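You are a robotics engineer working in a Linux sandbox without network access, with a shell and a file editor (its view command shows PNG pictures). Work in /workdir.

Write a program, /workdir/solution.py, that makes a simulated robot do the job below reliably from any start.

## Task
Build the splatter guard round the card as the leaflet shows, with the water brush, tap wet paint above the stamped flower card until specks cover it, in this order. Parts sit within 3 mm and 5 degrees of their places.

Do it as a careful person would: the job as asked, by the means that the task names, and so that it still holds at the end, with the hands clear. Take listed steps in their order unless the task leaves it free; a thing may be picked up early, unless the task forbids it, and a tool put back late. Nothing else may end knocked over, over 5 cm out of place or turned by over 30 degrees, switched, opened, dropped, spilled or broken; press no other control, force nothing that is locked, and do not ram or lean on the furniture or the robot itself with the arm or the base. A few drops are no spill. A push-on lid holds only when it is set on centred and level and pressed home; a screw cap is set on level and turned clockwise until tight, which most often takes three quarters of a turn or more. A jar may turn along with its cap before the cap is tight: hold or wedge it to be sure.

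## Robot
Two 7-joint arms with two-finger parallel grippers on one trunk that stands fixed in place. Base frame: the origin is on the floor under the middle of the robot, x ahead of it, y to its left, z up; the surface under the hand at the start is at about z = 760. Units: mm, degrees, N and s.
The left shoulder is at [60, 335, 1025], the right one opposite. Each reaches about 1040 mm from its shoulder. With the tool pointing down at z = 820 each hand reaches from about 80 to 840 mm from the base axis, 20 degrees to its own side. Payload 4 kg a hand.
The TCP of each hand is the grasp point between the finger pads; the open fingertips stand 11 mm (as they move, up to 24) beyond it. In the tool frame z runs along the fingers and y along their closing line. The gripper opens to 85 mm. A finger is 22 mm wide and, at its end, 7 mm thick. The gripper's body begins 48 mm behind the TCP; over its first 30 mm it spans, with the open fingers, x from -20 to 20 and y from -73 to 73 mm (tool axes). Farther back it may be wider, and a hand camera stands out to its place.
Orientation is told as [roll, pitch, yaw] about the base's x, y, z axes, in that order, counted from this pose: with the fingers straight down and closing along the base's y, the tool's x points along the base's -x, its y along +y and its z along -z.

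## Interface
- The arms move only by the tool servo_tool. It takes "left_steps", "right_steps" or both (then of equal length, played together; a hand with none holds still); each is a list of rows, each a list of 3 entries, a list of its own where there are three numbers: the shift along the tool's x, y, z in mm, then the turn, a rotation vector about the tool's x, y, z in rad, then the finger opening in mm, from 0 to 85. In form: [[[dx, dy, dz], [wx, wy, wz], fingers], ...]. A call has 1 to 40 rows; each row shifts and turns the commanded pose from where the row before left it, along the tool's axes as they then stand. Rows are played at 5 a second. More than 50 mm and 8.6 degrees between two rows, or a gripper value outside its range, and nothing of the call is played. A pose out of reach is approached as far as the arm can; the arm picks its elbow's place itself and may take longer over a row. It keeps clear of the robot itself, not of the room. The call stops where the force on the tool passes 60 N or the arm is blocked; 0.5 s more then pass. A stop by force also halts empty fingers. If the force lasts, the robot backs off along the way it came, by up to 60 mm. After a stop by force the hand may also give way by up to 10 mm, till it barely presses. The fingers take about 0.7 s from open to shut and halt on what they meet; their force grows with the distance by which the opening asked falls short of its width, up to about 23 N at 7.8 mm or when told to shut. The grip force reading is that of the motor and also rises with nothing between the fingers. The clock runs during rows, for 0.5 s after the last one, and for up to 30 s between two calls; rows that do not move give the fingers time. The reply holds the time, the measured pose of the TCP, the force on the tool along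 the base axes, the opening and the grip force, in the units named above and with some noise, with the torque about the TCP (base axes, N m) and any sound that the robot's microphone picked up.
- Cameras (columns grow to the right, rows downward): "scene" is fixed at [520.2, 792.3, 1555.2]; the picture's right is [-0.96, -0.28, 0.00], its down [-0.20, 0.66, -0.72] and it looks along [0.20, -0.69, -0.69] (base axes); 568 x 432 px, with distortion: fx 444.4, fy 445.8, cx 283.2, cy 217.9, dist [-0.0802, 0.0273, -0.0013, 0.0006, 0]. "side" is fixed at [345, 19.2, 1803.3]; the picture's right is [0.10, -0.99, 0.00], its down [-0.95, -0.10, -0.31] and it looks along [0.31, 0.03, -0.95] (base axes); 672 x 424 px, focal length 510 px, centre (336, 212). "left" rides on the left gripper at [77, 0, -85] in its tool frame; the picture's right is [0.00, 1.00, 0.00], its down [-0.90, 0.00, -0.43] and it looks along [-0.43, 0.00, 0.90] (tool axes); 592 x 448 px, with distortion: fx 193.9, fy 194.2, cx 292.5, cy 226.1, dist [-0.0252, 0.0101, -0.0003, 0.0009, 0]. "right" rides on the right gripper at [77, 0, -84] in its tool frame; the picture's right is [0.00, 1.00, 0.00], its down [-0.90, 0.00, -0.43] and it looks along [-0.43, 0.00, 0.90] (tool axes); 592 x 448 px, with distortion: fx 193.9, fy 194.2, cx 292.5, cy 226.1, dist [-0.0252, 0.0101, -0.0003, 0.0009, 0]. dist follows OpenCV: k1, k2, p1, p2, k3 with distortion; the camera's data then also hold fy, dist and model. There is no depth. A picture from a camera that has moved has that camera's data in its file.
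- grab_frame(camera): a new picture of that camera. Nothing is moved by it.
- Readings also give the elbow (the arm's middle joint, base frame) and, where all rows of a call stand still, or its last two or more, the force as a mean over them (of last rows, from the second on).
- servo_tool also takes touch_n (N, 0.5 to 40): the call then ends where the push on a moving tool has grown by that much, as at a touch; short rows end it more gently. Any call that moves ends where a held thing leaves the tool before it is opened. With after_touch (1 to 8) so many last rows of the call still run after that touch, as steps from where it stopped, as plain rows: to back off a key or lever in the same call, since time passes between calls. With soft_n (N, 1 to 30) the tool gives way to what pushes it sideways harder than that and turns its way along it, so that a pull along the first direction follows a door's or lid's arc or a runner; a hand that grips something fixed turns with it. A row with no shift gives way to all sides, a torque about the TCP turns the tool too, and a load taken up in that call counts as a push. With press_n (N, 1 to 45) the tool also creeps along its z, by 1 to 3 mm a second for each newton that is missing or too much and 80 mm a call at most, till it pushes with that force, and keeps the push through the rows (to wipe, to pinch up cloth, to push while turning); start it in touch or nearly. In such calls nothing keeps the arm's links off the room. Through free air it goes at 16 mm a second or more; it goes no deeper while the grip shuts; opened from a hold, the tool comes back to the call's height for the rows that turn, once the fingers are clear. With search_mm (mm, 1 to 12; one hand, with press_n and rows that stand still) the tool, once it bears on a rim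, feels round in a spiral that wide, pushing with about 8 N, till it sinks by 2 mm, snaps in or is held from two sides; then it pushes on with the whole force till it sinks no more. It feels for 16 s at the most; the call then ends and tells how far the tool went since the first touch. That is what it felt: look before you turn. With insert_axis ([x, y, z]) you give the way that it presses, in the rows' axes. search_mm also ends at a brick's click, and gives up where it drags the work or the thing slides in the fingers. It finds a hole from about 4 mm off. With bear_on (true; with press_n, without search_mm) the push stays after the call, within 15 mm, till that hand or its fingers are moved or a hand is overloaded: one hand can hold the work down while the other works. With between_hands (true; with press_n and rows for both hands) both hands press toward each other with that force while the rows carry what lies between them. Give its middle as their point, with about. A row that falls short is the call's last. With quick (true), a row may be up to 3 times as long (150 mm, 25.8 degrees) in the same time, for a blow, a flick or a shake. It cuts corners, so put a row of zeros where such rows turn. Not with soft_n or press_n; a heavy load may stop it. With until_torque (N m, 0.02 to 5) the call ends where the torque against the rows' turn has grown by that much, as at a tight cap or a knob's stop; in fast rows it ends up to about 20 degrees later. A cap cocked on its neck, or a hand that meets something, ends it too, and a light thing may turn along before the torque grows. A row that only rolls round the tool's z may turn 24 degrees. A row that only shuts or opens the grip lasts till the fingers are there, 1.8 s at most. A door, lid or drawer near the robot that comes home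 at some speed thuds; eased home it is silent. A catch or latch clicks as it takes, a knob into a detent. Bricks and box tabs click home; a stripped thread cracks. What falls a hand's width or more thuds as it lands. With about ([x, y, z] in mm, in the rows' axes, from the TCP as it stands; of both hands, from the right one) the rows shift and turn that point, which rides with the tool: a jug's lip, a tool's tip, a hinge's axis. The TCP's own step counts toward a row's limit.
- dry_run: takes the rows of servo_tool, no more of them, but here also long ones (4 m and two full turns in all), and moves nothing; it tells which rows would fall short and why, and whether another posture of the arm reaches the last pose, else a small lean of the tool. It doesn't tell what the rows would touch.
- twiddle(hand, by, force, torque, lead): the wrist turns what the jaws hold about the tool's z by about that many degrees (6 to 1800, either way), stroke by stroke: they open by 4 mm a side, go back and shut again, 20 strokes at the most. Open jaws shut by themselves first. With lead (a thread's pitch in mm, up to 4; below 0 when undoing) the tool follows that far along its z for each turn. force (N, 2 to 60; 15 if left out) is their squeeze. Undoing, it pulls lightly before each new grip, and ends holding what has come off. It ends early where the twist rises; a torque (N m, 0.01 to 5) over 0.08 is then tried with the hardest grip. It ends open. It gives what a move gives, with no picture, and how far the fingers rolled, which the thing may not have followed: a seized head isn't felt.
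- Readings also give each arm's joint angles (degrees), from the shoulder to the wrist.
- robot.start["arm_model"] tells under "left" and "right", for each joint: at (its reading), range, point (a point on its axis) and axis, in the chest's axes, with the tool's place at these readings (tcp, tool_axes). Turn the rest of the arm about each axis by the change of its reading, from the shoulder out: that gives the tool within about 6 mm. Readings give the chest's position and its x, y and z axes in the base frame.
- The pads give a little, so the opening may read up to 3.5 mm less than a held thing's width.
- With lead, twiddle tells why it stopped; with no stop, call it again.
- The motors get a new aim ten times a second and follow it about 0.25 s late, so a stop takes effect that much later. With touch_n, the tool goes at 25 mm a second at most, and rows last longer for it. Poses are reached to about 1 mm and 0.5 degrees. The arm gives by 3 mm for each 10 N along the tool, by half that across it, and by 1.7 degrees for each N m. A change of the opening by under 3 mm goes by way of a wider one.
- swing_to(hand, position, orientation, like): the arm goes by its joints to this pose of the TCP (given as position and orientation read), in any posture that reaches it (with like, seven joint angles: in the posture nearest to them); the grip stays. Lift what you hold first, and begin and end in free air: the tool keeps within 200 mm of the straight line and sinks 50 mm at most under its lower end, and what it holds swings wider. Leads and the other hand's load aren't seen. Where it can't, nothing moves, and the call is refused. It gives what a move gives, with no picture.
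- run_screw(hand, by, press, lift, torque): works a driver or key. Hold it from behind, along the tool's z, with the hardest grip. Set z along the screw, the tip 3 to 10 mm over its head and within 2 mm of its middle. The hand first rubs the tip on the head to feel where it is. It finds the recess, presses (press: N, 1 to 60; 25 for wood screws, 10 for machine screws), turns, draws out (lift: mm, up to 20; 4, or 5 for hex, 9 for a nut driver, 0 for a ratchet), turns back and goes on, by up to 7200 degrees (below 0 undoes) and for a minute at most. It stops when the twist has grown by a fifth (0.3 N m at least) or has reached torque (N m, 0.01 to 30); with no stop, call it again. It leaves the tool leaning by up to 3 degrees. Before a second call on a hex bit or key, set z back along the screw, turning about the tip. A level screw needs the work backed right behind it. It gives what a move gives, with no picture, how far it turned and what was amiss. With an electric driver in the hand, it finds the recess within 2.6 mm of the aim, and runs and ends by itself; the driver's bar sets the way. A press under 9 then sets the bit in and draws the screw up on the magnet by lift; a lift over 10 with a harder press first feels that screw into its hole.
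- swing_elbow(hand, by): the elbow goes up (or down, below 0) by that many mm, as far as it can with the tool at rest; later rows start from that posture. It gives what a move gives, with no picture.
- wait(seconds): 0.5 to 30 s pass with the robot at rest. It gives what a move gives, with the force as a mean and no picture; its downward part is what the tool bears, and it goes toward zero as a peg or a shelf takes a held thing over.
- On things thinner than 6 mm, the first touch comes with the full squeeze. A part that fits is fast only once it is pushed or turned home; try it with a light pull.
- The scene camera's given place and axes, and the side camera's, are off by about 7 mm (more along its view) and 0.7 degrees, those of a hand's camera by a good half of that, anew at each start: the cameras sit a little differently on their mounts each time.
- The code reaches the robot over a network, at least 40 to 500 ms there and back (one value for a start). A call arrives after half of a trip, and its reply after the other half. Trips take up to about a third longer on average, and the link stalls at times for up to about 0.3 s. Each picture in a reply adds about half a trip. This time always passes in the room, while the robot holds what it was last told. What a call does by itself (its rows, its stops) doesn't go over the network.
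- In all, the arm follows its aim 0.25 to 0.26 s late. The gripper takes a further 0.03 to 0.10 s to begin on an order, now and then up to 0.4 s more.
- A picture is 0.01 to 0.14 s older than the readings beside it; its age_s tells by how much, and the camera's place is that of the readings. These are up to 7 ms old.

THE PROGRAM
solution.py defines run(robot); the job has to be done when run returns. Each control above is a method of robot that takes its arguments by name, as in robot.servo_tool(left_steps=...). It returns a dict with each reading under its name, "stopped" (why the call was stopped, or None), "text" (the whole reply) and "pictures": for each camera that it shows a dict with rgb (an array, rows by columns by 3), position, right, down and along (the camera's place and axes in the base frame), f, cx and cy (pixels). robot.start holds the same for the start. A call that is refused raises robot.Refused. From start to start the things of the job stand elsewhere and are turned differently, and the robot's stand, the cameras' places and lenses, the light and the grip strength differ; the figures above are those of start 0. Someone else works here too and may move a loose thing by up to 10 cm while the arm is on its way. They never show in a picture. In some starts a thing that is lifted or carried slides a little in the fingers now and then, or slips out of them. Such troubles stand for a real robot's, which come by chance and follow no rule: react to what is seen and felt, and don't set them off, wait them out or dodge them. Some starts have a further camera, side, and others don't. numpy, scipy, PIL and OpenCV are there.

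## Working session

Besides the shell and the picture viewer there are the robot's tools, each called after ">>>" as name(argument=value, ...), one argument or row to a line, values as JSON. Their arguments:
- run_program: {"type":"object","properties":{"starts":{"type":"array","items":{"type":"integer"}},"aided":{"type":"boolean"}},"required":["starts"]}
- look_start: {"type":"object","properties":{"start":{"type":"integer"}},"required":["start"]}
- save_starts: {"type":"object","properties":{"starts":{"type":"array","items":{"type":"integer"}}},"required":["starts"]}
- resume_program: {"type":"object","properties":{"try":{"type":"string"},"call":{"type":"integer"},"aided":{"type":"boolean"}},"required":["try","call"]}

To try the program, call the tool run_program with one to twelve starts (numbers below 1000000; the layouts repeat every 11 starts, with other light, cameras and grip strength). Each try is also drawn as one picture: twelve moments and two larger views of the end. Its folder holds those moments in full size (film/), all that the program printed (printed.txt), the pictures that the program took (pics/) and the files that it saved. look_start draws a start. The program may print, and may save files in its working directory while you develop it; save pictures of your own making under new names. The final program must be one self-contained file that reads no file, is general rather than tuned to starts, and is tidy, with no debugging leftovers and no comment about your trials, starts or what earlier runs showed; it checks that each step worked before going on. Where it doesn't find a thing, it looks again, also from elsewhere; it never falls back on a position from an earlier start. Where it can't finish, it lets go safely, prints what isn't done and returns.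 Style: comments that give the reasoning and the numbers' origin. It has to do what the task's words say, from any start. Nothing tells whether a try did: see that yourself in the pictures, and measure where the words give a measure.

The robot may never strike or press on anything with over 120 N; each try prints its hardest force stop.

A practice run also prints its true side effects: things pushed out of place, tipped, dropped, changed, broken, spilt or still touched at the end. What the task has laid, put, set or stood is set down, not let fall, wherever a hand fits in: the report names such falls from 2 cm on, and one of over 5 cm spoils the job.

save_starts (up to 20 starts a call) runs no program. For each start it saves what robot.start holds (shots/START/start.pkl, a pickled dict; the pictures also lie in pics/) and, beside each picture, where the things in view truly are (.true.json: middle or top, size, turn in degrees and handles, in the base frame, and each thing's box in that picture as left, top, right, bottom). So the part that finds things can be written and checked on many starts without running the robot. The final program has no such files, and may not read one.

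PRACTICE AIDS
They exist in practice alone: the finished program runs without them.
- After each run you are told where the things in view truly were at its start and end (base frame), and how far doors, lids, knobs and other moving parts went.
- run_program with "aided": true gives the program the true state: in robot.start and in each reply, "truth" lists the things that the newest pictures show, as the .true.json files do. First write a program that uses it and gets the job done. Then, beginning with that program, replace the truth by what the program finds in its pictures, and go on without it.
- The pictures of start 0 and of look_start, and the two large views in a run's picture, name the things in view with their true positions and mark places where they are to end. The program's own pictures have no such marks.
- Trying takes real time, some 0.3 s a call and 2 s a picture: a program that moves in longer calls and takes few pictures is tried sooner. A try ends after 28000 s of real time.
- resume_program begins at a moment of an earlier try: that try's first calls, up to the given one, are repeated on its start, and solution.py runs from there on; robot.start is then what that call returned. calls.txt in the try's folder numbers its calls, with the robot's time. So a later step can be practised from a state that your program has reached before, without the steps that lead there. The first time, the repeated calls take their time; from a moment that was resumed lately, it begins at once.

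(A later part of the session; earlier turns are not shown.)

```bash
cd /workdir; cat src/30_shape.py src/40_parts.py
```

```text
# ---------------------------------------------------------------- shapes and their fit to pictures

PLAIN, OUTLINE, DARK = range(3)     # an edge shows anyhow; only as an outline; as the lip of a dark gap


class Shape:
    """A thing as solid boxes (for clearance and hiding) and points along its edges (for fitting)."""

    def __init__(self, name, colour, spacing):
        self.name, self.colour, self.spacing = name, colour, spacing
        self.boxes = np.zeros((0, 2, 3))
        self.cores = np.zeros((0, 2, 3))        # boxes that lie wholly inside it
        self.edges = np.zeros((0, 13))          # point, direction, normals of the two faces, kind

    def skin(self):
        return skin(self.boxes)

    def line(self, a, b, face, other, kind=PLAIN):
        """For a DARK edge, `face` is the lit face and `other` looks into the gap."""
        a, b = np.array(a, float), np.array(b, float)
        n = max(2, int(np.linalg.norm(b - a) / self.spacing + 0.43))
        rows = [np.r_[a + f * (b - a), unit(b - a), face, other, kind] for f in (np.arange(n) + 0.7) / (n + 0.4)]
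        self.edges = np.vstack([self.edges, rows])
        return self

    def solid(self, low, high, inset=(0.05, 0.05, 0.05)):
        low, high = np.minimum(low, high), np.maximum(low, high)
        self.boxes = np.concatenate([self.boxes, [[low, high]]])
        self.cores = np.concatenate([self.cores, [[low + inset, high - inset]]])
        return self

    def prism(self, corners, z0, z1, axes=np.eye(3), kind=PLAIN):
        """The edges of a counter-clockwise polygon drawn out along the third of `axes`."""
        u, v, w = np.array(axes, float)
        ring = [x * u + y * v for x, y in corners]
        normals = [unit(np.cross(b - a, np.cross(u, v))) for a, b in zip(ring, ring[1:] + ring[:1])]
        for i, (a, b) in enumerate(zip(ring, ring[1:] + ring[:1])):
            self.line(a + z1 * w, b + z1 * w, w, normals[i], kind)
            self.line(a + z0 * w, b + z0 * w, -w, normals[i], kind)
            if np.cross(normals[i - 1], normals[i]) @ np.cross(u, v) > 0 and z1 - z0 > 2:
                self.line(a + z0 * w, a + z1 * w, normals[i - 1], normals[i], kind)
        return self

    def block(self, low, high):
        (x0, y0, z0), (x1, y1, z1) = low, high
        return self.solid(low, high).prism([(x0, y0), (x1, y0), (x1, y1), (x0, y1)], z0, z1)

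    def rim(self, centre, axis, radius, hole=False, n=12):
        axis = np.array(axis, float)
        u = np.roll(axis, 1)
        for a in np.arange(n) * 2 * np.pi / n:
            out = np.cos(a) * u + np.sin(a) * np.cross(axis, u)
            row = np.r_[centre + radius * out, np.cross(axis, out), axis, -out if hole else out, DARK if hole else PLAIN]
            self.edges = np.vstack([self.edges, row])
        return self

    def barrel(self, axis, start, end, radius, end_radius=None):
        """A round part on one of the shape's own axes."""
        end_radius = radius if end_radius is None else end_radius
        u, v = np.roll(axis, 1), np.roll(axis, 2)
        for a in np.arange(16) * np.pi / 8:
            left, out, right = (np.cos(b) * u + np.sin(b) * v for b in (a - np.pi / 16, a, a + np.pi / 16))
            self.line(start * axis + radius * out, end * axis + end_radius * out, left, right, OUTLINE)
        wide = max(radius, end_radius)
        inset = (wide - 0.68 * min(radius, end_radius)) * (u + v) + 0.05
        return self.solid(start * axis - wide * (u + v), end * axis + wide * (u + v), inset)

    def square_hole(self, x, y, z, half):
        for u in (X, Y, -X, -Y):
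            middle, along = np.array([x, y, z]) + half * u, half * np.cross(Z, u)
            self.line(middle - along, middle, Z, -u, DARK).line(middle, middle + along, Z, -u, DARK)
        return self


def skin(boxes, spacing=6.0):
    """Points all over the faces of some boxes."""
    points = []
    for low, high in boxes:
        lines = [np.linspace(a, b, int(np.ceil((b - a) / spacing)) + 1) for a, b in zip(low, high)]
        for k in range(3):
            face = [line[[0, -1]] if i == k else line for i, line in enumerate(lines)]
            points.append(np.stack(np.meshgrid(*face), -1).reshape(-1, 3))
    return np.unique(np.vstack(points).round(1), axis=0)


def edges_in_view(shape, T, picture, others=()):
    """The rows of shape.edges that the picture can show, and which of them are outline."""
    e = shape.edges
    origin = apply(inv(T), picture.place)
    toward = unit(origin - e[:, :3])
    first, second = (toward * e[:, 6:9]).sum(1), (toward * e[:, 9:12]).sum(1)
    outline = (first > 0) != (second > 0)
    # A crease beside a face seen almost edge-on melts into the outline next to it.
    crease = np.minimum(first, second) > 0.12
    keep = np.choose(e[:, 12].astype(int), [outline | crease, outline, first > 0.25])
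    keep[keep] = ~ray_hits(origin, e[keep, :3], shape.cores, 0.3)
    points = apply(T, e[:, :3])
    at = picture.project(points)
    keep &= (at > 3).all(1) & (at < np.array(picture.rgb.shape[1::-1]) - 4).all(1)
    for U, boxes in [*picture.hands, *others]:
        back = inv(U)
        keep[keep] = ~ray_hits(apply(back, picture.place), apply(back, points[keep]), boxes, 1.0)
    return e[keep], outline[keep] & (e[keep, 12] != DARK)


def find_edges(shape, T, picture, edges, outline, reach):
    """Search across each edge point, `reach` mm either way.

    Gives the offset found (pixels), its weight, and how the offset changes
    as the point moves (pixels per mm).
    """
    points = apply(T, edges[:, :3])
    at = picture.project(points)
    rates = np.stack([picture.project(points + d) - at for d in (X, Y, Z)], -1)
    dark = edges[:, 12] == DARK
    outward = (edges[:, 9:12] + edges[:, 6:9] * ~dark[:, None]) @ T[:3, :3].T
    along = np.einsum("nij,nj->ni", rates, edges[:, 3:6] @ T[:3, :3].T)
    across = unit(along)[:, ::-1] * [1, -1]
    across *= np.where(np.einsum("ni,nij,nj->n", across, rates, outward) < 0, -1, 1)[:, None]
    rate = np.einsum("ni,nij->nj", across, rates)
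    scale = np.linalg.norm(rate, axis=1)
    wide = np.maximum(reach * scale, 1.5)
    limit = np.ceil(min(wide.max(), 25)) + 2
    steps = np.arange(-limit, limit + 0.1, 0.5)
    line = at[:, None] + steps[:, None] * across[:, None]
    profile = sum(sample(picture.map("channels"), line + k * unit(along)[:, None], cv2.INTER_CUBIC) for k in (-1.2, 0, 1.2)) / 3
    slope = (profile[:, 2:] - profile[:, :-2]) / (profile[..., 0].mean(1)[:, None, None] + 25)
    strength = np.where(dark[:, None], np.maximum(-slope[..., 0], 0), np.linalg.norm(slope, axis=2))
    own = sample(picture.map(shape.colour), line)
    before, here, after = strength[:, 2:-4], strength[:, 3:-3], strength[:, 4:-2]
    inner, outer, steps = own[:, :-8], own[:, 8:], steps[4:-4]
    # An edge counts by its contrast, up to a point, and only with the thing's colour on its inner side.
    worth = ramp(here, 0.012, 0.05) * (0.6 + 0.4 * ramp(here, 0.05, 0.25)) * (here >= before) * (here > after) * inner
    choice = worth * (1 + outline[:, None] * (inner - outer)) * np.exp(-0.8 * (steps / wide[:, None]) ** 2)
    n, best = np.arange(len(at)), (choice * (np.abs(steps) <= wide[:, None])).argmax(1)
    a, b, c = before[n, best], here[n, best], after[n, best]
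    offset = steps[best] + np.clip(0.25 * (c - a) / np.maximum(2 * b - a - c, 1e-9), -0.5, 0.5)
    crowding = np.minimum(np.linalg.norm(along, axis=1) * shape.spacing / 2.5, 1)
    return offset, worth[n, best] * (np.abs(offset) <= wide + 0.5), rate, crowding


def fit(shape, T, pictures, freedom, reaches=(5, 3, 1.5, 1), others=(), axes=None):
    """Move the shape, or a rigid list of (shape, offset), from T onto its edges in the pictures.

    `freedom` holds how far T may be off: along three axes (mm) and about them
    (degrees); the base's axes unless others are given. Returns the pose and the
    share of the edge points in view that lie on an edge.
    """
    parts = shape if isinstance(shape, list) else [(shape, np.eye(4))]
    axes = np.eye(3) if axes is None else axes
    freedom = np.asarray(freedom, float)
    start, v = T, np.zeros(6)
    for reach in reaches:
        found = []
        for picture, (part, place) in itertools.product(pictures, parts):
            rest = [(T @ at, other.cores) for other, at in parts if at is not place]
            edges, outline = edges_in_view(part, T @ place, picture, [*others, *rest])
            if len(edges) > 5:
                offset, worth, rate, crowding = find_edges(part, T @ place, picture, edges, outline, reach)
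                lever = np.radians(np.cross(apply(place, edges[:, :3]) @ T[:3, :3].T, rate))
                found.append(np.column_stack([offset, worth, crowding, rate @ axes, lever @ axes]))
        if not found:
            return start, 0.0
        found = np.vstack(found)
        offset, worth, crowding, J = found[:, 0], found[:, 1], found[:, 2], found[:, 3:] * freedom
        wide = np.maximum(reach * np.linalg.norm(found[:, 3:6], axis=1), 1.5)
        step = np.zeros(6)
        for tight in (1.0, 0.6, 0.4, 0.3, 0.3):
            weight = 2 * worth * crowding / (1 + ((offset - J @ step) / (tight * wide)) ** 2) ** 2
            step = np.linalg.solve(J.T @ (J * weight[:, None]) + np.eye(6), J.T @ (weight * offset) - v)
        v += step
        move = nudge(np.r_[axes @ (v * freedom)[:3], axes @ (v * freedom)[3:]])
        T = pose(start[:3, 3] + move[:3, 3], move[:3, :3] @ start[:3, :3])
    on_edge = ramp(worth, 0.05, 0.4) * ramp(np.abs(offset - J @ step), 1.3, 0.7)
    return T, float(on_edge @ crowding / max(crowding.sum(), 12))


# ---------------------------------------------------------------- the things, as measured

BOARD_TOP = TABLE + 9
SPAN = 80.0              # from the rail's middle to each post


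def post_shape():
    """28 square and 60 tall, a 3.6 groove down each side, a square tenon below, a pin on top."""
    s, half, lip = Shape("post", "wood", 4), 14, 1.8
    for u, v in ((X, Y), (Y, -X), (-X, -Y), (-Y, X)):
        s.solid(lip * (u + v) - 30 * Z, half * (u + v) + 29.4 * Z)
        s.line(half * (u + v) - 30 * Z, half * (u + v) + 28 * Z, u, v)
        for a, b in ((u, v), (v, u)):
            s.line(half * a + lip * b - 30 * Z, half * a + lip * b + 28 * Z, a, -b, DARK)
            for z, up, out, gap in ((-30, -Z, half, lip), (29.6, Z, 13.7, 2.2)):      # the top edges are chamfered
                s.line(out * a + gap * b + z * Z, out * (a + b) + z * Z, up, a)
                s.line(6 * a + gap * b + z * Z, half * a + gap * b + z * Z, up, -b, DARK)
    return s.solid((-5, -5, -30), (5, 5, 30)).block((-4.9, -4.9, -40), (4.9, 4.9, -30)).barrel(Z, 30, 39, 4).barrel(Z, 39, 43, 4, 3)


def board_shape():
    """The parts board: two post holders, slotted blocks for three panels, two cradles for the rod."""
    s = Shape("board", "wood", 7).block((-115, -115, -9), (115, 115, 0))
    for side in (1, -1):
        s.block((70 * side - 16, -34, 0), (70 * side + 16, -2, 12)).rim([70 * side, -18, 12], Z, 5.4, hole=True)
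        s.solid((60 * side - 4, -111, 0), (60 * side + 4, -90, 18), (1, 1, 5))
        for y in (100, 62, 24):
            s.solid((45 * side - 10, y - 9, 0), (45 * side + 10, y + 9, 14))
    return s


def long_panel_shape():
    """208 by 73; at +x a tongue that passes over the rail, near -x the notch for the rod."""
    outline = [(-104, -36.5), (96, -36.5), (96, -21.5), (104, -21.5), (104, 36.5),
               (-68, 36.5), (-68, 22.5), (-82, 22.5), (-82, 36.5), (-104, 36.5)]
    s = Shape("long panel", "any", 5).prism(outline, -1.5, 1.5, (X, Z, Y))
    return s.solid((-104, -1.5, -36.5), (96, 1.5, 22.5)).solid((-68, -1.5, -21.5), (104, 1.5, 36.5)).solid((-104, -1.5, 22), (-82, 1.5, 36.5))


# The rail's frame is the guard's: on its top face, x away from the card, y along it.
RAIL = Shape("rail", "teal", 5).block((-14, -97, -14), (14, 97, 0)).square_hole(0, SPAN, 0, 5.1).square_hole(0, -SPAN, 0, 5.1)
POST = post_shape()
SHORT = Shape("short panel", "any", 4).block((-74.5, -1.5, -29.5), (74.5, 1.5, 29.5))
LONG = long_panel_shape()
BRACE = Shape("brace", "wood", 5).block((-97, -12, -5), (97, 12, 5))
for end, face in itertools.product((SPAN, -SPAN), (Z, -Z)):
    BRACE.rim(end * X + 5 * face, face, 4.25, hole=True)
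ROD = Shape("rod", "any", 5).barrel(X, -92, 92, 5).barrel(X, 92, 104, 9).barrel(X, -104, -92, 9)
for end in (X, -X):
    ROD.rim(103.5 * end, end, 8.5).rim(92 * end, -end, 8.5)
BRUSH = Shape("brush", "any", 4).barrel(X, -52, 62, 6.5).barrel(X, 62, 80, 6.5, 5).barrel(X, 80, 95, 5, 2).rim(-52 * X, -X, 5.5)
BOARD = board_shape()
CARD = Shape("card", "any", 6).block((-108, -44.5, -0.4), (108, 44.5, 0))
PALETTE = Shape("palette", "any", 5).block((-85.5, -40.5, -16), (85.5, 40.5, 0))
JAR = Shape("jar", "any", 5).rim([0, 0, 82], Z, 29.6, n=36).solid((-35, -20, 0), (35, 20, 82)).solid((-20, -35, 0), (20, 35, 82)).solid((-29, -29, 0), (29, 29, 82))
# The leaflet stands just behind the rail and leans back by 17 degrees.
LEAFLET = Shape("leaflet", "any", 5).solid((0, -135, 0), (1, 295, 292))
BEHIND_RAIL = shift(23, 0, -14) @ turn(Y, 17)

# Where the leaflet has the parts, in the rail's frame.
PLACES = {
    "left post": shift(0, SPAN, 30),
    "right post": shift(0, -SPAN, 30),
    "back": level(0, 0, 29.5, 90),
    "left side": shift(-110.3, SPAN, 22.5),
    "right side": shift(-110.3, -SPAN, 22.5),
    "top": level(0, 0, 65, 90),
    "bar": level(-185.3, 0, 50, 90),
}
```

```bash
cd /workdir; cat src/50_arms.py src/55_grasps.py
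```

```text
# ---------------------------------------------------------------- moving the arms

HOLD = None                 # in a list of waypoints: a row that stands still
REST = [HOLD, HOLD]         # lets the arm come to rest, so that its reading fits the next picture
OTHER = {"left": "right", "right": "left"}
UPPER_ARM, FOREARM = 421.0, 314.0       # from the arm model


def middle_twist(hand, T):
    """The twist that has the last joint mid-range: the forearm's heading, elbow a little outward."""
    return heading(T[:3, 3] - WRIST * T[:3, 2] - SHOULDER[hand]) + (-20 if hand == "left" else 20)


def strain(hand, T):
    """How awkward a tool pose is for the arm: about 0 if easy, over 1 near a joint's end."""
    wrist = T[:3, 3] - WRIST * T[:3, 2] - SHOULDER[hand]
    d = np.linalg.norm(wrist)
    if not 270 < d < 728 or wrist[0] < 60:
        return 100.0
    along = (UPPER_ARM ** 2 - FOREARM ** 2 + d ** 2) / (2 * d)
    w = wrist / d
    up = unit(Z - w * w[2])
    swing = np.radians([-50, -25, 0, 25, 50])[:, None]
    elbow = along * w + np.sqrt(UPPER_ARM ** 2 - along ** 2) * (np.cos(swing) * up + np.sin(swing) * np.cross(w, up))
    bend = np.degrees(np.arccos(np.clip(unit(wrist - elbow) @ T[:3, 2], -1, 1))).min()     # joint 6 ends at 117
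    twist = abs(wrap(lean_and_twist(T)[1] - middle_twist(hand, T)))                           # joint 7 at 175
    ends = np.array([(d - 620) / 95, (400 - d) / 105, (bend - 70) / 40, (twist - 50) / 105])
    return float(np.maximum(ends, 0).max() ** 3)


class Arms:
    """Turns lists of waypoints into servo rows. A waypoint is a pose, a finger opening or HOLD."""

    def __init__(self, robot):
        self.robot, self.last = robot, robot.start
        self.eyes = {hand: Eye() for hand in OTHER}
        self.aim = {hand: self.measured(hand) for hand in OTHER}
        self.order = {hand: min(85.0, self.opening(hand)) for hand in OTHER}
        self.twist = {hand: self.unwound(hand, self.aim[hand]) for hand in OTHER}

    def measured(self, hand):
        axes = Rotation.from_euler("xyz", self.last[hand + "_orientation"], degrees=True).as_matrix()
        return pose(self.last[hand + "_position"], axes @ np.diag([-1.0, 1.0, -1.0]))

    def opening(self, hand):
        return max(float(self.last[hand + "_gripper_width"]), 0.0)

    def force(self, hand):
        return np.array(self.last[hand + "_force"], float)

    @staticmethod
    def unwound(hand, T):
        middle = middle_twist(hand, T)
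        return middle + wrap(lean_and_twist(T)[1] - middle)

    def path(self, hand, way, step=45.0, swing=8.0):
        """Pose, twist and opening along the waypoints, at most `step` mm and `swing` degrees apart."""
        path = [(self.aim[hand], self.twist[hand], self.order[hand])]
        for goal in way:
            T, twist, opening = path[-1]
            if np.ndim(goal) == 0:
                path.append((T, twist, opening if goal is HOLD else float(goal)))
                continue
            (lean, now), (new_lean, new) = lean_and_twist(T), lean_and_twist(goal)
            now = twist + wrap(now - twist)
            by = wrap(new - now) if abs(wrap(new - now)) < 12 else self.unwound(hand, goal) - now
            n = int(np.ceil(max(apart(T, goal)[0] / step, np.hypot(np.linalg.norm(new_lean - lean), by) / swing, 1)))
            while True:
                shares = np.arange(1, n + 1) / n
                poses = [leaning(T[:3, 3] + f * (goal - T)[:3, 3], lean + f * (new_lean - lean), now + f * by) for f in shares]
                if max(apart(a, b)[1] for a, b in zip([T] + poses, poses)) <= swing + 0.3:
                    break
                n += 1
            path += [(U, now + f * by, opening) for U, f in zip(poses, shares)]
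        return path

    @staticmethod
    def rows(path):
        steps = [as_nudge(inv(a[0]) @ b[0]) for a, b in zip(path, path[1:])]
        return [[s[:3].tolist(), np.radians(s[3:]).tolist(), end[2]] for s, end in zip(steps, path[1:])]

    def reaches(self, hand, way):
        """Ask the robot whether it can follow the waypoints."""
        rows = self.rows(self.path(hand, way, 150, 25))[:40]
        try:
            return "fall short" not in self.robot.dry_run(**{hand + "_steps": rows})["text"]
        except self.robot.Refused:
            return True

    def go_both(self, ways, step=45.0, swing=8.0, **options):
        """Play the hands' waypoints together; returns why they were stopped, or None."""
        plans = {}
        for hand, way in ways.items():
            path = self.path(hand, way, step, swing)
            plans[hand] = self.rows(path)
            self.aim[hand], self.twist[hand], self.order[hand] = path[-1]
        count = max(map(len, plans.values()))
        for hand, rows in plans.items():
            rows += [[[0, 0, 0], [0, 0, 0], self.order[hand]]] * (count - len(rows))
        for first in range(0, count, 40):
            self.last = self.robot.servo_tool(**{h + "_steps": rows[first:first + 40] for h, rows in plans.items()}, **options)
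            if self.last["stopped"]:
                break
        if self.last["stopped"] or "out of reach" in self.last["text"]:
            for hand in plans:
                self.resync(hand)
        elif not options:
            # Each move ends some 0.7 mm off at random, and the sum of the rows drifts: follow the mean.
            for hand in plans:
                if len(ways[hand]) > 1 and ways[hand][-1] is HOLD and np.linalg.norm(self.force(hand)) < 2.5:
                    self.aim[hand] = self.aim[hand] @ nudge(0.35 * as_nudge(inv(self.aim[hand]) @ self.measured(hand)))
        return self.last["stopped"]

    def go(self, hand, *way, **options):
        return self.go_both({hand: way}, **options)

    def resync(self, hand):
        """Count the next steps from where the tool is, not from where it was sent."""
        self.aim[hand] = self.measured(hand)
        twist = self.twist[hand] + wrap(lean_and_twist(self.aim[hand])[1] - self.twist[hand])
        self.twist[hand] = twist if abs(twist - self.twist[hand]) < 20 else self.unwound(hand, self.aim[hand])
        return self.aim[hand]

    def step(self, hand, by, *after, **options):
        return self.go(hand, shift(*by) @ self.aim[hand], *after, **options)

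    def touch(self, hand, by, newtons, speed=6.0):
        """Move until something pushes back; a stop comes 0.25 s late, so the speed sets the overshoot."""
        start = self.aim[hand]
        stopped = self.step(hand, by, step=speed / 5, touch_n=newtons)
        if stopped:     # the robot leaves its aim on the line, as far along as the tool got
            self.aim[hand] = shift(*(unit(by) * (unit(by) @ (self.measured(hand) - start)[:3, 3]))) @ start
        return stopped is not None

    def look(self, hand):
        data = self.robot.grab_frame(camera=hand)["pictures"][hand]
        hands = [(self.measured(hand), finger_boxes(self.opening(hand))),
                 (self.measured(OTHER[hand]), hand_boxes(self.opening(OTHER[hand]), 4))]
        return Picture(data, self.eyes[hand], self.opening(hand), hands, self.measured(hand) @ CAMERA)


def viewing(target, distance, tilt=0.0, toward=0.0, twist=0.0):
    """The tool pose with this lean and twist whose camera looks at the target from that far."""
    T = tool((0, 0, 0), tilt, toward, twist)
    return shift(*(target - apply(T @ CAMERA, [0, 0, distance]))) @ T


def gap(T, boxes, points):
    """The least distance from the points to boxes that stand at pose T; below 0 where one is inside."""
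    local = apply(inv(T), points)
    local = local[((local > boxes[:, 0].min(0) - 40) & (local < boxes[:, 1].max(0) + 40)).all(1)].astype(np.float32)
    least = 40.0
    for low, high in boxes.astype(np.float32):
        out = np.maximum(low - local, local - high)
        out = out[(out[:, 0] < least) & (out[:, 1] < least) & (out[:, 2] < least)]
        if len(out):
            least = min(least, (np.linalg.norm(np.maximum(out, 0), axis=1) + np.minimum(out.max(1), 0)).min())
    return float(least)


def lowest(T, boxes):
    return float((T[2, 3] + np.minimum(boxes[:, 0] * T[2, :3], boxes[:, 1] * T[2, :3]).sum(1)).min())


# ---------------------------------------------------------------- ways to hold each part

# T is the tool's pose in the thing's frame. `twin` is a turn that leaves the
# thing looking the same; T is `twin` times `plain`, and `plain` is how the
# hand sits once the thing's frame has been renamed by that turn.
Grasp = collections.namedtuple("Grasp", "T width opening cost plain twin final")


def grasps(twins, holds):
    """All variants of the holds (place, along, closing, width, cost, may it set the part in)."""
    plains = [(jaws(place, along, side * closing), *rest) for place, along, closing, *rest in holds for side in (1, -1)]
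    return [Grasp(twin @ T, width, min(width + 16, 85), cost, T, twin, final) for T, width, cost, final in plains for twin in twins]


def slant(degrees, toward=X):
    return np.sin(np.radians(degrees)) * toward - np.cos(np.radians(degrees)) * Z


def tips_at(place, along, width):
    return np.array(place, float) - fingertip(width) * along


def post_holds():
    for tilt, height in itertools.product((0, 20, 32, 45, 60, 75, 90, 110, 130), (12, -12)):
        yield height * Z - 4 * slant(tilt), slant(tilt), Y, 28, abs(tilt - 32) / 90 + 0.3 * (height < 0), tilt <= 60


def panel_holds(width, places, short):
    half = width / 2
    for x, tilt, depth in itertools.product(places, (-45, -30, -15, 0, 15, 25, 35, 45), (26, 18)):
        # By the faces, with the lowest corner of the pads that far under the top edge.
        tips = (x, 0, half - depth + 11 * abs(np.sin(np.radians(tilt))))
        cost = abs(tilt) / 150 + abs(x) / 300 + (26 - depth) / 30
        yield tips_at(tips, slant(tilt), 3), slant(tilt), Y, 3, cost, not short
    for x, face in itertools.product(places, (Y, -Y)):
        # By the long edges: with the very tips from the table, or well within the pads.
        yield tips_at((x, 0, 0), face, width), face, Z, width, 1.0, False
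        yield tips_at(x * X + 12 * face, face, width), face, Z, width, abs(x) / 200, short and x == 0


def brace_holds():
    for x, tilt in itertools.product((-70, -45, 0, 45, 70), (-30, -15, 0, 15, 30)):
        corner, cost = 11 * abs(np.sin(np.radians(tilt))), abs(tilt) / 60 + abs(x) / 200
        yield tips_at((x, 0, corner - 3.5), slant(tilt), 24), slant(tilt), Y, 24, cost, False
        along = turn(X, -90)[:3, :3] @ slant(tilt)
        yield tips_at((x, corner - 10, 0), along, 10), along, Z, 10, cost, False
    # Only a slanted hand reaches the pins. It holds the brace level across two opposite edges.
    along = unit([0, -10, -24])
    yield tips_at(13 * along, along, 26), along, unit([0, -24, 10]), 26, 0, True


def round_holds(places, width, depth):
    for x, tilt in itertools.product(places, (-40, -20, 0, 20, 40)):
        tips = (x, 0, 11 * abs(np.sin(np.radians(tilt))) - depth)
        yield tips_at(tips, slant(tilt), width), slant(tilt), Y, width, abs(tilt) / 80 + abs(x) / 200, abs(x) < 10


FLIPS = [np.eye(4), turn(X, 180), turn(Y, 180), turn(Z, 180)]
ROLLS = [turn(X, a) for a in range(0, 360, 20)]
GRASPS = {
    POST: grasps([turn(Z, a) for a in range(0, 360, 90)], post_holds()),
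    SHORT: grasps(FLIPS, panel_holds(59, (-50, 0, 50), True)),
    LONG: grasps(FLIPS[:1], panel_holds(73, (-40, 10, 40, 70), False)),
    BRACE: grasps(FLIPS, brace_holds()),
    ROD: grasps(ROLLS, round_holds((-35, 0, 35, 70), 10, 10)),
    BRUSH: grasps(ROLLS, round_holds((-25, 5, 55), 13, 5)),
}
```

```bash
cd /workdir; cat src/60_bench.py
```

```text
# ---------------------------------------------------------------- handling things

class Thing:
    """A shape at pose T: in the base frame, or in the tool frame of the hand that holds it."""

    def __init__(self, shape, T):
        self.shape, self.T = shape, T
        self.hand = self.grasp = None


@functools.lru_cache(maxsize=None)
def hand_skin(opening):
    return skin(hand_boxes(opening), 11.0)


def meeting(left, right, spot):
    """Cost and pose of a thing at which the two hands can both have their grasp on it."""
    if min(gap(left.T @ shift(z=-a), hand_boxes(left.opening), apply(right.T @ shift(z=-b), hand_skin(right.opening)))
           for a, b in ((0, 0), (35, 0), (0, 35))) < 10:
        return np.inf, None
    # The hands point at each other across the robot's middle, and both a little ahead or down.
    own = jaws((0, 0, 0), left.T[:3, 2] + right.T[:3, 2] + 0.01 * left.T[:3, 0], right.T[:3, 2] - left.T[:3, 2])
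    best = np.inf, None
    for pitch, roll, ahead in itertools.product((0, 30, 60), (-25, 0, 25), (0, 70)):
        H = shift(*spot) @ shift(ahead) @ turn(X, roll) @ jaws((0, 0, 0), slant(pitch), Y) @ inv(own)
        cost = strain("left", H @ left.T) + strain("right", H @ right.T) + ahead / 700
        cost += sum(10 * max((H @ g.T)[2, 2] + 0.2, 0) for g in (left, right))     # no hand from below
        best = min(best, (cost, H), key=first)
    return best


def first(items):
    return items[0]


class Bench(Arms):
    """The arms among the things on the table."""

    def __init__(self, robot):
        super().__init__(robot)
        self.things = []
        self.rail = self.board = None

    def add(self, shape, T):
        self.things.append(Thing(shape, T))
        return self.things[-1]

    def where(self, thing):
        return self.measured(thing.hand) @ thing.T if thing.hand else thing.T

    def load(self, hand):
        return next((thing for thing in self.things if thing.hand == hand), None)

    def floor(self, place):
        if self.board and np.abs(apply(inv(self.board.T), place)[:2]).max() < 115:
            return BOARD_TOP
        x, y, _ = apply(inv(self.home), place)
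        return MAT if x > -304 and y > -234 else TABLE

    def screens(self, *but):
        """What may hide a thing from a camera."""
        return [(self.where(t), t.shape.cores) for t in self.things if t not in but and t.shape is not LEAFLET]

    # ------------------------------------------------------------ keeping clear

    def obstacles(self, hand, *but, other_hand=True):
        clouds = [apply(self.where(t), t.shape.skin) for t in self.things
                  if t not in but and (t.hand is None or t.hand != hand and other_hand)]
        if other_hand:
            clouds.append(apply(self.aim[OTHER[hand]], hand_skin(round(self.opening(OTHER[hand])))))
        return np.vstack(clouds)

    def room(self, T, opening, points, load=None):
        bodies = [(T, hand_boxes(opening))] + ([(T @ load.T, load.shape.boxes)] if load else [])
        return min(min(gap(U, boxes, points), lowest(U, boxes) - self.floor(U[:3, 3])) for U, boxes in bodies)

    def route(self, hand, goal):
        """The lowest way to the goal that stays 15 clear of everything, or as clear as its ends are."""
        start, points, load = self.aim[hand], self.obstacles(hand), self.load(hand)
        opening = self.opening(hand) if load else self.order[hand]
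        ends = [(T[:3, 3], self.room(T, opening, points, load)) for T in (start, goal)]
        best = -np.inf, None
        for up, back in ((None, 0), (0, 0), (30, 0), (60, 0), (30, 80), (100, 0), (100, 80), (60, 160), (150, 0), (150, 160)):
            way = [goal]
            if up is not None:
                top, near = max(start[2, 3], goal[2, 3]) + up, max(start[0, 3], goal[0, 3]) - back
                way = [shift(min(near - T[0, 3], 0), 0, top - T[2, 3]) @ T for T in (start, goal)] + way
            spare = np.inf
            for T, _, _ in self.path(hand, way, 25, 8)[1:]:
                need = min([15] + [room - 1 + 0.1 * np.linalg.norm(T[:3, 3] - at) for at, room in ends])
                spare = min(spare, self.room(T, opening, points, load) - need, 3 - min(strain(hand, T), 10))
                if spare <= best[0]:
                    break
            best = max(best, (spare, way), key=first)
            if spare >= 0:
                break
        if best[0] < -12:
            raise Trouble(f"the {hand} hand has no clear way")
        return best[1]

    def move(self, hand, *way, **options):
        """A move that nothing should stop."""
        stopped = self.go(hand, *way, **options)
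        self.check_hold(hand)
        if stopped:
            raise Trouble(f"the {hand} hand was stopped: {stopped}")

    def travel(self, hand, goal, opening=None):
        self.move(hand, *self.route(hand, goal), *([] if opening is None else [opening]), *REST)

    def settle(self, hand, goal, tolerance=0.7):
        """Each move ends a little off, so repeat it until the fingers stand evenly round the goal."""
        for _ in range(4):
            off = np.abs(apply(inv(goal), self.measured(hand)[:3, 3]))
            if off[1] < tolerance and off.max() < 2 * tolerance:
                break
            self.move(hand, goal, *REST)

    def check_hold(self, hand):
        thing = self.load(hand)
        if thing and self.order[hand] < thing.grasp.width and self.opening(hand) < max(thing.grasp.width - 6, 0.7):
            thing.T, thing.hand = self.where(thing), None
            raise Trouble(f"the {thing.shape.name} left the {hand} hand")

    # ------------------------------------------------------------ choosing grasps

    def fitness(self, hand, T, grasp, points, lift):
        """The cost of standing at T with this grasp, coming in along the fingers and going up; inf if it can't."""
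        if T[2, 2] > 0.05 or lowest(T, hand_boxes(grasp.width)) < self.floor(T[:3, 3]) + 0.5:
            return np.inf
        cost = max(strain(hand, T), strain(hand, shift(z=lift) @ T))
        if cost > 1.3:
            return np.inf
        boxes = hand_boxes(grasp.opening, 3)
        room = min(gap(T @ shift(z=-back), boxes, points) for back in (0, 25, 55))
        return cost + grasp.cost + max(8 - room, 0) / 5 if room > 1 else np.inf

    def pick_cost(self, hand, thing, grasp, points):
        """Where other things stand close, the fingers go in less wide open."""
        best = np.inf, grasp
        for play, extra in ((7, 0.8), (11, 0.3), (16, 0)):
            grasp = grasp._replace(opening=min(grasp.width + play, 85))
            cost = self.fitness(hand, thing.T @ grasp.T, grasp, points, 60) + extra
            if cost >= best[0]:
                break
            best = cost, grasp
        return best

    def spot(self):
        """Where things change hands: low over the free table in front of the mat."""
        return np.array([500.0, self.home[1, 3] - 170, 900.0])

    def plan(self, thing, ends):
        """The cheapest chain of (hand, grasp) that leaves the thing in the left hand.

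        `ends` gives the cost of each grasp for what is to be done next.
        """
        def cheapest(costs, n):
            return sorted((c for c in costs if c[0] < np.inf), key=first)[:n]

        every = GRASPS[thing.shape]
        final = {id(g.plain): ends(g) if g.final else np.inf for g in {id(g.plain): g for g in every}.values()}
        starts = {hand: [] for hand in OTHER}
        if thing.hand:
            starts[thing.hand] = [(0.0, thing.grasp._replace(T=inv(thing.T), twin=np.eye(4)))]
        else:
            points = self.obstacles("left", thing, other_hand=False)
            points = points[points[:, 2] > self.floor(thing.T[:3, 3]) + 0.5]
            starts = {hand: cheapest([self.pick_cost(hand, thing, g, points) for g in every], 40) for hand in OTHER}
        finals = cheapest([(final[id(g.plain)], g) for g in every], 18)
        chains = [(cost + final[id(g.plain)], [("left", g)]) for cost, g in starts["left"]]
        if not any(cost < 2 for cost, _ in chains):
            chains += [(a + b + 1.5 + meeting(last, g, self.spot())[0], [("right", g), ("left", last)])
                       for a, g in starts["right"][:16] for b, last in finals]
        if not cheapest(chains, 1):
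            for a, g in starts["left"][:4]:
                for b, between in cheapest([(m.cost + meeting(g, m, self.spot())[0], m) for m in every], 6):
                    chains += [(a + b + c + meeting(last, between, self.spot())[0],
                                [("left", g), ("right", between), ("left", last)]) for c, last in finals]
        if not cheapest(chains, 1) or cheapest(chains, 1)[0][0] > 50:
            raise Trouble(f"no hand can get at the {thing.shape.name}")
        return cheapest(chains, 1)[0][1][bool(thing.hand):]

    # ------------------------------------------------------------ taking hold

    def refit(self, thing, pictures, freedom, reaches=(5, 3, 1.5, 1)):
        T, score = fit(thing.shape, self.where(thing), pictures, freedom, reaches, self.screens(thing))
        log("  refit", thing.shape.name, brief(T), "moved", as_nudge(inv(self.where(thing)) @ T), "score", score)
        if score > 0.4:
            thing.T = inv(self.measured(thing.hand)) @ T if thing.hand else T
        return score > 0.4

    def take(self, hand, thing, grasp):
        """Close the hand round a thing that lies still or is held out by the other hand."""
        giver = thing.hand
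        self.travel(hand, self.where(thing) @ grasp.T @ shift(z=-55), grasp.opening)
        self.refit(thing, [self.look(h) for h in (hand, giver) if h], (3, 3, 3, 2, 2, 2) if giver else (3, 3, 0.3, 0.2, 0.2, 3))
        T = self.where(thing) @ grasp.T
        self.move(hand, T @ shift(z=-40), T, *REST, step=12)
        self.settle(hand, T)
        stood = self.measured(hand)
        self.move(hand, 0, 0)
        if not grasp.width - 4.5 < self.opening(hand) < grasp.width + 3:
            self.move(hand, grasp.opening, T @ shift(z=-55), step=12)
            raise Trouble(f"the fingers missed the {thing.shape.name}")
        # The pads centre and square the thing; along them it stays as it stood.
        thing.T = nudge(as_nudge(inv(stood) @ T) * [1, 0, 1, 0, 1, 0]) @ inv(grasp.plain)
        thing.hand, thing.grasp = hand, grasp
        if giver:
            self.move(giver, self.opening(giver) + 16, HOLD, self.aim[giver] @ shift(z=-70), step=15)

    def fetch(self, thing, ends):
        """Get the thing into the left hand, by way of the right one if need be."""
        for hand, grasp in self.plan(thing, ends):
            log("take", hand, thing.shape.name, brief(grasp.plain), grasp.width)
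            if thing.hand:
                held = thing.grasp._replace(T=inv(thing.T))
                H = meeting(*((grasp, held) if hand == "left" else (held, grasp)), self.spot())[1]
                if H is None:
                    raise Trouble(f"the {thing.shape.name} sits badly in the hand")
                self.park(hand)
                self.travel(thing.hand, H @ held.T)
                self.take(hand, thing, grasp)
            else:
                self.park(OTHER[hand])
                self.take(hand, thing, grasp)
                self.move(hand, shift(z=20) @ self.aim[hand], step=6)

    def park(self, hand):
        """Out of the other hand's way, on the hand's own side."""
        side = 1 if hand == "left" else -1
        if side * self.aim[hand][1, 3] < 380:
            self.travel(hand, tool((480, 430 * side, 1000), 10, 0, self.twist[hand].clip(-90, 90)))
```

```bash
cd /workdir; cat dev/job_a.py dev/main_a.py dev/mk.sh dev/l.sh dev/devkit.py dev/common.py
```

```text
VIEWS = [(-90, 25, 0, 30, -20, 960), (170, 0, 0, 0, 0, 1000), (100, 30, 0, -40, -30, 920), (70, 30, 90, 0, -40, 980), (20, 35, 90, 0, -60, 900), (0, 35, -90, 0, 80, 950), (-50, 30, -30, -20, 40, 890)]
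def truth_pose(t):
    c=np.array(t['centre'],float); n=t['name']
    if 'post' in n: return level(c[0],c[1],t['foot_top_z'][0]+40,t['yaw'])
    if 'board' in n: return level(c[0],c[1],769,t['yaw']+90)
    if 'rod' in n: return level(*c,t['yaw']+90)
    if 'brush' in n: return level(c[0],c[1],769.5,t['yaw']+90)
    return level(c[0],c[1],sum(t['foot_top_z'])/2,t['yaw'])
class Job(Bench):
    def survey(s):
        tr=s.robot.start['truth']; g=lambda w:[t for t in tr if w in t['name']]
        mat=np.array(g('cutting mat')[0]['centre'])
        s.home=level(mat[0]+75,mat[1]-71,777,0)
        s.rail=s.add(RAIL,s.home); s.leaflet=s.add(LEAFLET,s.home@BEHIND_RAIL); s.placed={}
        pics={h:[] for h in OTHER}; c={'left':apply(s.home,[-230,80,0]),'right':apply(s.home,[-230,-280,0])}
        for tw,tilt,tow,dx,dy,z in VIEWS[1:]+VIEWS[:1]:
            s.go_both({'left':[tool([c['left'][0]+dx,c['left'][1]+dy,z],tilt,tow,-tw)]+REST,'right':[tool([c['right'][0]+dx,c['right'][1]+dy,z+20],tilt,tow,tw)]+REST})
            for h in OTHER: pics[h].insert(0,s.look(h))
        for h in OTHER:
            s.eyes[h].balance(pics[h]); log('cal',h,calibrate(pics[h],c[h]+[40,0 if h=='left' else 150,0]),as_nudge(s.eyes[h].mount))
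        s.board=s.add(BOARD,truth_pose(g('board')[0]))
        for w,sh in (('post',POST),('long',LONG),('short',SHORT),('brace',BRACE),('rod',ROD)):
            for t in g(w): s.add(sh,truth_pose(t))
        s.add(BRUSH,truth_pose([t for t in tr if t['name']=='water brush'][0]))
        s.add(JAR,s.home@shift(24,-329,-17)); s.add(PALETTE,s.home@level(-156,256,2,-55))
        s.refit(s.rail,pics['left'],(3,3,.1,.1,.1,2)); s.home=s.rail.T
        for t in s.things[2:-2]: s.refit(t,pics['left']+pics['right'],(2,2,.2,.1,.1,2),(3,2,1))
    def save(s,name):
        pickle.dump(dict(eyes={h:(e.mount,e.gain) for h,e in s.eyes.items()},aim=s.aim,order=s.order,twist=s.twist,home=s.home,
            things=[(t.shape.name,t.T,t.hand,None if t.grasp is None else tuple(t.grasp)) for t in s.things],
            placed={k:s.things.index(t) for k,t in s.placed.items()}),open(f'{name}.state','wb')); log('SAVED',name,'call',s.robot.n)
    def restore(s,f):
        d=pickle.load(open(f,'rb')); sh={x.name:x for x in globals().values() if isinstance(x,Shape)}
        for h,e in s.eyes.items(): e.mount,e.gain=d['eyes'][h]
        s.aim,s.order,s.twist,s.home=d['aim'],d['order'],d['twist'],d['home']
        for n,T,h,g in d['things']:
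            t=s.add(sh[n],T); t.hand=h; t.grasp=Grasp(*g) if isinstance(g,tuple) else None
        s.rail,s.board=s.of(RAIL)[0],s.of(BOARD)[0]; s.placed={k:s.things[i] for k,i in d['placed'].items()}
    def of(s,shape): return [t for t in s.things if t.shape is shape and t not in getattr(s,'placed',{}).values()]
    def guard(s): return [(RAIL,np.eye(4))]+[(t.shape,PLACES[k]) for k,t in s.placed.items()]
    def see_guard(s,pics):
        mine=[s.rail,*s.placed.values()]
        T,sc=fit(s.guard(),s.rail.T,pics[:1],(2,2,.2,.1,.1,1),(3,1.5,1),s.screens(*mine))
        log('  guard',brief(T),as_nudge(inv(s.rail.T)@T),sc); s.rail.T=T
        for k,t in s.placed.items(): t.T=T@PLACES[k]
        for p in pics[1:]:
            U,sc=fit(s.guard(),T,[p],(1.5,1.5,1.5,.2,.2,.2),(3,1.5,1),s.screens(*mine)); log('  reg',as_nudge(inv(T)@U),sc)
            p.stated=T@inv(U)@p.stated
    def bring(s,name,thing,depth,above=0):
        target=s.rail.T@shift(z=above)@PLACES[name]; pts=s.obstacles('left',thing,other_hand=False)
        s.fetch(thing,lambda g:s.fitness('left',target@g.plain,g,pts,depth+20-above))
        s.travel('left',shift(z=depth+15)@s.rail.T@PLACES[name]@inv(thing.T))
    def inspect(s,thing,pics):
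        edge=thing.grasp.width>50 or thing.shape is BRACE
        T,sc=fit(thing.shape,s.where(thing),pics,(1,.1,1,1 if edge else .1,1,.1),(3,1.5,1),s.screens(thing),s.measured(thing.hand)[:3,:3])
        log('  inspect',thing.shape.name,brief(T),as_nudge(inv(s.where(thing))@T),sc,s.robot.true(thing.shape.name.split()[0]))
        if apart(T,s.where(thing))[0]>1.2 or thing.shape is not POST: thing.T=inv(s.measured(thing.hand))@T
    def height(s,name,thing): return (inv(s.rail.T@PLACES[name])@s.where(thing))[2,3]
    def seat(s,name,thing,depth,stop=0,force=6,back=0):
        for dx,dy in [(0,0),(0,0),(-1,0),(1,0),(0,1),(0,-1),(-1,1),(1,-1),(1,1),(-1,-1),(2,0),(-2,0),(0,2),(0,-2)]:
            s.move('left',shift(dx-back,dy,depth+3)@s.rail.T@PLACES[name]@inv(thing.T),HOLD,step=6)
            s.touch('left',(0,0,-10),force); log('  peck',dx,dy,s.height(name,thing)-depth,as_nudge(inv(s.rail.T@PLACES[name])@s.where(thing)))
            if s.height(name,thing)<depth-3.5: break
        else: raise Trouble('no seat')
        s.touch('left',(0,0,stop-s.height(name,thing)-(3 if stop==0 else 0)),force,12); log('  down',s.height(name,thing))
    def release(s,hand,back=50):
        t=s.load(hand); t.T,t.hand=s.where(t),None
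        s.move(hand,t.grasp.opening,HOLD,s.aim[hand]@shift(z=-back),*REST,step=12)
    def watch(s):
        s.travel('right',viewing(apply(s.rail.T,[0,0,40]),260,60,55,55),85)
    def post(s,name):
        post=max(s.of(POST),key=lambda t:t.T[1,3])
        s.bring(name,post,10); p=[s.look('left')]; s.inspect(post,p); s.seat(name,post,10); s.release('left')
        s.placed[name]=post; s.see_guard([s.look('left')]); log(s.robot.true('post'),s.robot.true('rail'))
    def lower_back(s,t):
        R=s.rail.T; T=s.aim['left']; side=-np.sign(T[2,1])
        lip=np.array([0,side*42.5,fingertip(85)])
        def at(x,z,pitch):
            U=R@turn(Y,pitch)@inv(R)@T
            return shift(*(apply(R,[x,0,z])-apply(U,lip)))@U
        t.T,t.hand=R@PLACES['back'],None
        s.move('left',68,76,shift(x=4)@T,85,HOLD,step=4)
        s.move('left',at(6,12,20),HOLD,step=6,swing=3); pass
        s.move('left',at(-15,12,20),step=5); s.move('left',at(-60,40,20),*REST); pass
    def push(s,point,newtons=12,tilt=30):
        yaw=heading(s.rail.T[:3,0]); T=tool((0,0,0),tilt,yaw,yaw)
        T=shift(*(apply(s.rail.T,point)-apply(T,[4,0,fingertip(0)])))@T
        s.move('left',0); s.travel('left',shift(z=25)@T)
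        s.touch('left',(0,0,-30),4,12); log('push touch',(s.measured('left')-T)[:3,3]); s.press('left',newtons); log('push',(s.measured('left')-T)[:3,3]); s.look('left')
        s.step('left',(0,0,30),*REST,step=15)
    def side(s,name):
        t=max(s.of(LONG),key=lambda t:t.T[1,3]); s.bring(name,t,60)
        for k in range(2):
            p=[s.look('left')]; s.see_guard(p); s.inspect(t,p)
            if not k: s.move('left',shift(0,0,64)@s.rail.T@PLACES[name]@inv(t.T),*REST,step=6)
        s.seat(name,t,59,force=4,back=2.5,stop=3); s.step('left',(1.5,0,0)); s.touch('left',(0,0,-7),3); log(as_nudge(inv(s.rail.T@PLACES[name])@s.where(t))); s.release('left'); s.placed[name]=t
        s.see_guard([s.look('left')]); log(s.robot.true('long'),s.robot.true('rail'))
def run(robot):
    j=Job(Spy(robot)); j.restore('/workdir/runs/020_start0/g.state'); j.resync('left'); t=j.load('left'); name='top'
    j.release('left'); j.placed[name]=t; j.see_guard([j.look('left')]); log(j.robot.true('brace'))
    j.save('h')
    t=j.of(ROD)[0]; name='bar'; j.bring(name,t,14); j.park('right')
    p=[j.look('left')]; j.see_guard(p); j.inspect(t,p)
    j.seat(name,t,14,force=3); j.release('left'); j.placed[name]=t; j.see_guard([j.look('left')]); log(j.robot.true('rod'))
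    j.save('i')
    for h in (0,90,-90):
        j.travel('left',viewing(apply(j.of(PALETTE)[0].T,[-10,15,-10]),130,20,h,h),85); j.look('left')
    j.go('left',HOLD); j.save('j')
#!/bin/sh
# mk.sh file... : dev build
cd /workdir; cat src/[1-8]*.py dev/devkit.py "$@" > solution.py; python3 -m py_compile solution.py
#!/bin/sh
# last log, without plain calls
d=${D:-$(ls -d /workdir/runs/*/ | tail -1)}
grep -v "^#[0-9]* pic" $d/log.txt | grep "^[^#]\|stopped\|press_n\|sound\|reach\|short" | sed "s/'stopped': 'stopped in row \([0-9]*\) (\([a-z]*\) hand): the force on the tool changed[^']*'/touch row \1/" | cut -c1-${1:-230}

# ==== development only ====
import pickle, time, os
np.set_printoptions(precision=2, suppress=True, linewidth=200)
_LOG = open('log.txt', 'w', buffering=1)
def log(*a):
    print(*[np.round(x, 2) if isinstance(x, float) else x for x in a], file=_LOG)
def brief(T):
    return f"{np.round(T[:3,3],1)} rpy{np.round(Rotation.from_matrix(T[:3,:3]).as_euler('xyz',degrees=True),1)}"
class Spy:
    """logs calls, keeps pictures and the newest truth"""
    def __init__(s, robot):
        s.r, s.start, s.Refused, s.n, s.truth = robot, robot.start, robot.Refused, 0, robot.start.get('truth')
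        s.read = robot.start; s.c0 = time.process_time()
    def __getattr__(s, name):
        def call(**kw):
            cpu = time.process_time() - s.c0
            r = getattr(s.r, name)(**kw); s.n += 1
            s.truth = r.get('truth', s.truth)
            if 't' in r:
                s.read = r
                hs = [h for h in OTHER if h + '_steps' in kw or kw.get('hand') == h] or ['left']
                extra = {k: str(v)[:75 if k=='stopped' else 200] for k, v in r.items() if not k.startswith(('stopped in', 'left_', 'right_', 'chest', 'left joints', 'right joints')) and k not in ('text', 't', 'truth', 'pictures') and v}
                log(f"#{s.n} t{r['t']}", name if name != 'servo_tool' else '', *[f"{h[0].upper()}{len(kw.get(h+'_steps',[]))} {r[h+'_position']} F{r[h+'_force']} w{r[h+'_gripper_width']}" + (f" q{np.round(r[h+'_joint angles']).astype(int).tolist()}" if len(kw.get(h+'_steps',[]))>7 and 'touch_n' not in kw else '') for h in hs], {k: (np.round(v,2).tolist()) for k, v in kw.items() if 'steps' not in k and k!='hand'} or '', extra or '', f'cpu{cpu:.1f}' if cpu > 1 else '')
            elif name == 'grab_frame':
                pickle.dump(dict(r, read={k: v for k, v in s.read.items() if k not in ('pictures', 'truth')}), open(f'p{s.n:03d}.pkl', 'wb'))
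                log(f"#{s.n} pic {kw['camera']}", f'cpu{cpu:.1f}' if cpu > 1 else '')
            elif 'fall short' in r['text']: log(f'#{s.n}', r['text'])
            s.c0 = time.process_time()
            return r
        return call
    def true(s, word):
        return [(t['centre'], t.get('yaw'), t.get('tilt'), t.get('foot_top_z'), t.get('now')) for t in s.truth or [] if word in t['name']]
import pickle,time,sys,glob,os
sys.path.insert(0,'/workdir/dev')
from mont import mont
for _f in sorted(glob.glob('/workdir/src/[1-8]*.py')): exec(compile(open(_f).read(),_f,'exec'))
np.set_printoptions(precision=2,suppress=True,linewidth=170)
def readpose(r,h): return pose(r[h+'_position'],Rotation.from_euler('xyz',r[h+'_orientation'],degrees=True).as_matrix()@np.diag([-1,1,-1.]))
def oldpic(f,eye):
    r=pickle.load(open(f,'rb'));h=list(r['pictures'])[0]
    if 'read' in r: return Picture(r['pictures'][h],eye,r['read'][h+'_gripper_width'],[(readpose(r['read'],k),hand_boxes(max(0,r['read'][k+'_gripper_width']),4)[:(-5 if k==h else 99)]) for k in SHOULDER],readpose(r['read'],h)@CAMERA)
    p=Picture(r['pictures'][h],eye,85);p.hands=[(p.stated@inv(CAMERA),finger_boxes(85))];return p
def draw(p,items,size=360,others=(),pad=12,centre=None,half=None):
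    q=np.vstack([p.project(apply(T,s.edges[:,:3])) for s,T in items])
    q=np.clip(q,0,[591,447]);c=(q.min(0)+q.max(0))/2;r=(q.max(0)-q.min(0)).max()/2+pad
    if centre is not None: c=p.project(np.array(centre,float));r=half
    k=size/(2*r);M=np.array([[k,0,-(c[0]-r)*k],[0,k,-(c[1]-r)*k]])
    im=cv2.warpAffine(np.clip(p.map('balanced'),0,255).astype(np.uint8)[...,::-1].copy(),M,(size,size),flags=cv2.INTER_CUBIC)
    for s,T in items:
        e,o=edges_in_view(s,T,p,others)
        for a,kind in zip(p.project(apply(T,e[:,:3]))@M[:,:2].T+M[:,2],e[:,12]): cv2.circle(im,(int(a[0]*8),int(a[1]*8)),7,(0,0,255) if kind!=2 else (0,255,0),-1,cv2.LINE_AA,3)
    return im
def log(*a): print(*[np.round(x, 2) if isinstance(x, float) else x for x in a])
def brief(T): return f"{np.round(T[:3,3],1)} rpy{np.round(Rotation.from_matrix(T[:3,:3]).as_euler('xyz',degrees=True),1)}"
def state(f):
    d=pickle.load(open(f,'rb')); E={h:Eye() for h in OTHER}
    for h in E: E[h].mount,E[h].gain=d['eyes'][h]
    return d,E
def pic(run,n,E):
    f=glob.glob(f'/workdir/runs/{run}*/p{n:03d}.pkl')[0]; r=pickle.load(open(f,'rb')); p=oldpic(f,E[list(r['pictures'])[0]]); p.truth=r.get('truth'); p.read=r['read']; return p
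def show(ims,cols,name='a'):
    f=f'/workdir/view/{name}.png'
    if os.path.exists(f): os.remove(f)
    cv2.imwrite(f,mont(ims,cols))
class Fake:
    def __init__(s,read): s.start=read; s.n=0
def job(statefile,read,src='/workdir/dev/job_a.py'):
    exec(open(src).read(),globals()); j=Job(Fake(read)); j.restore(statefile); return j
```

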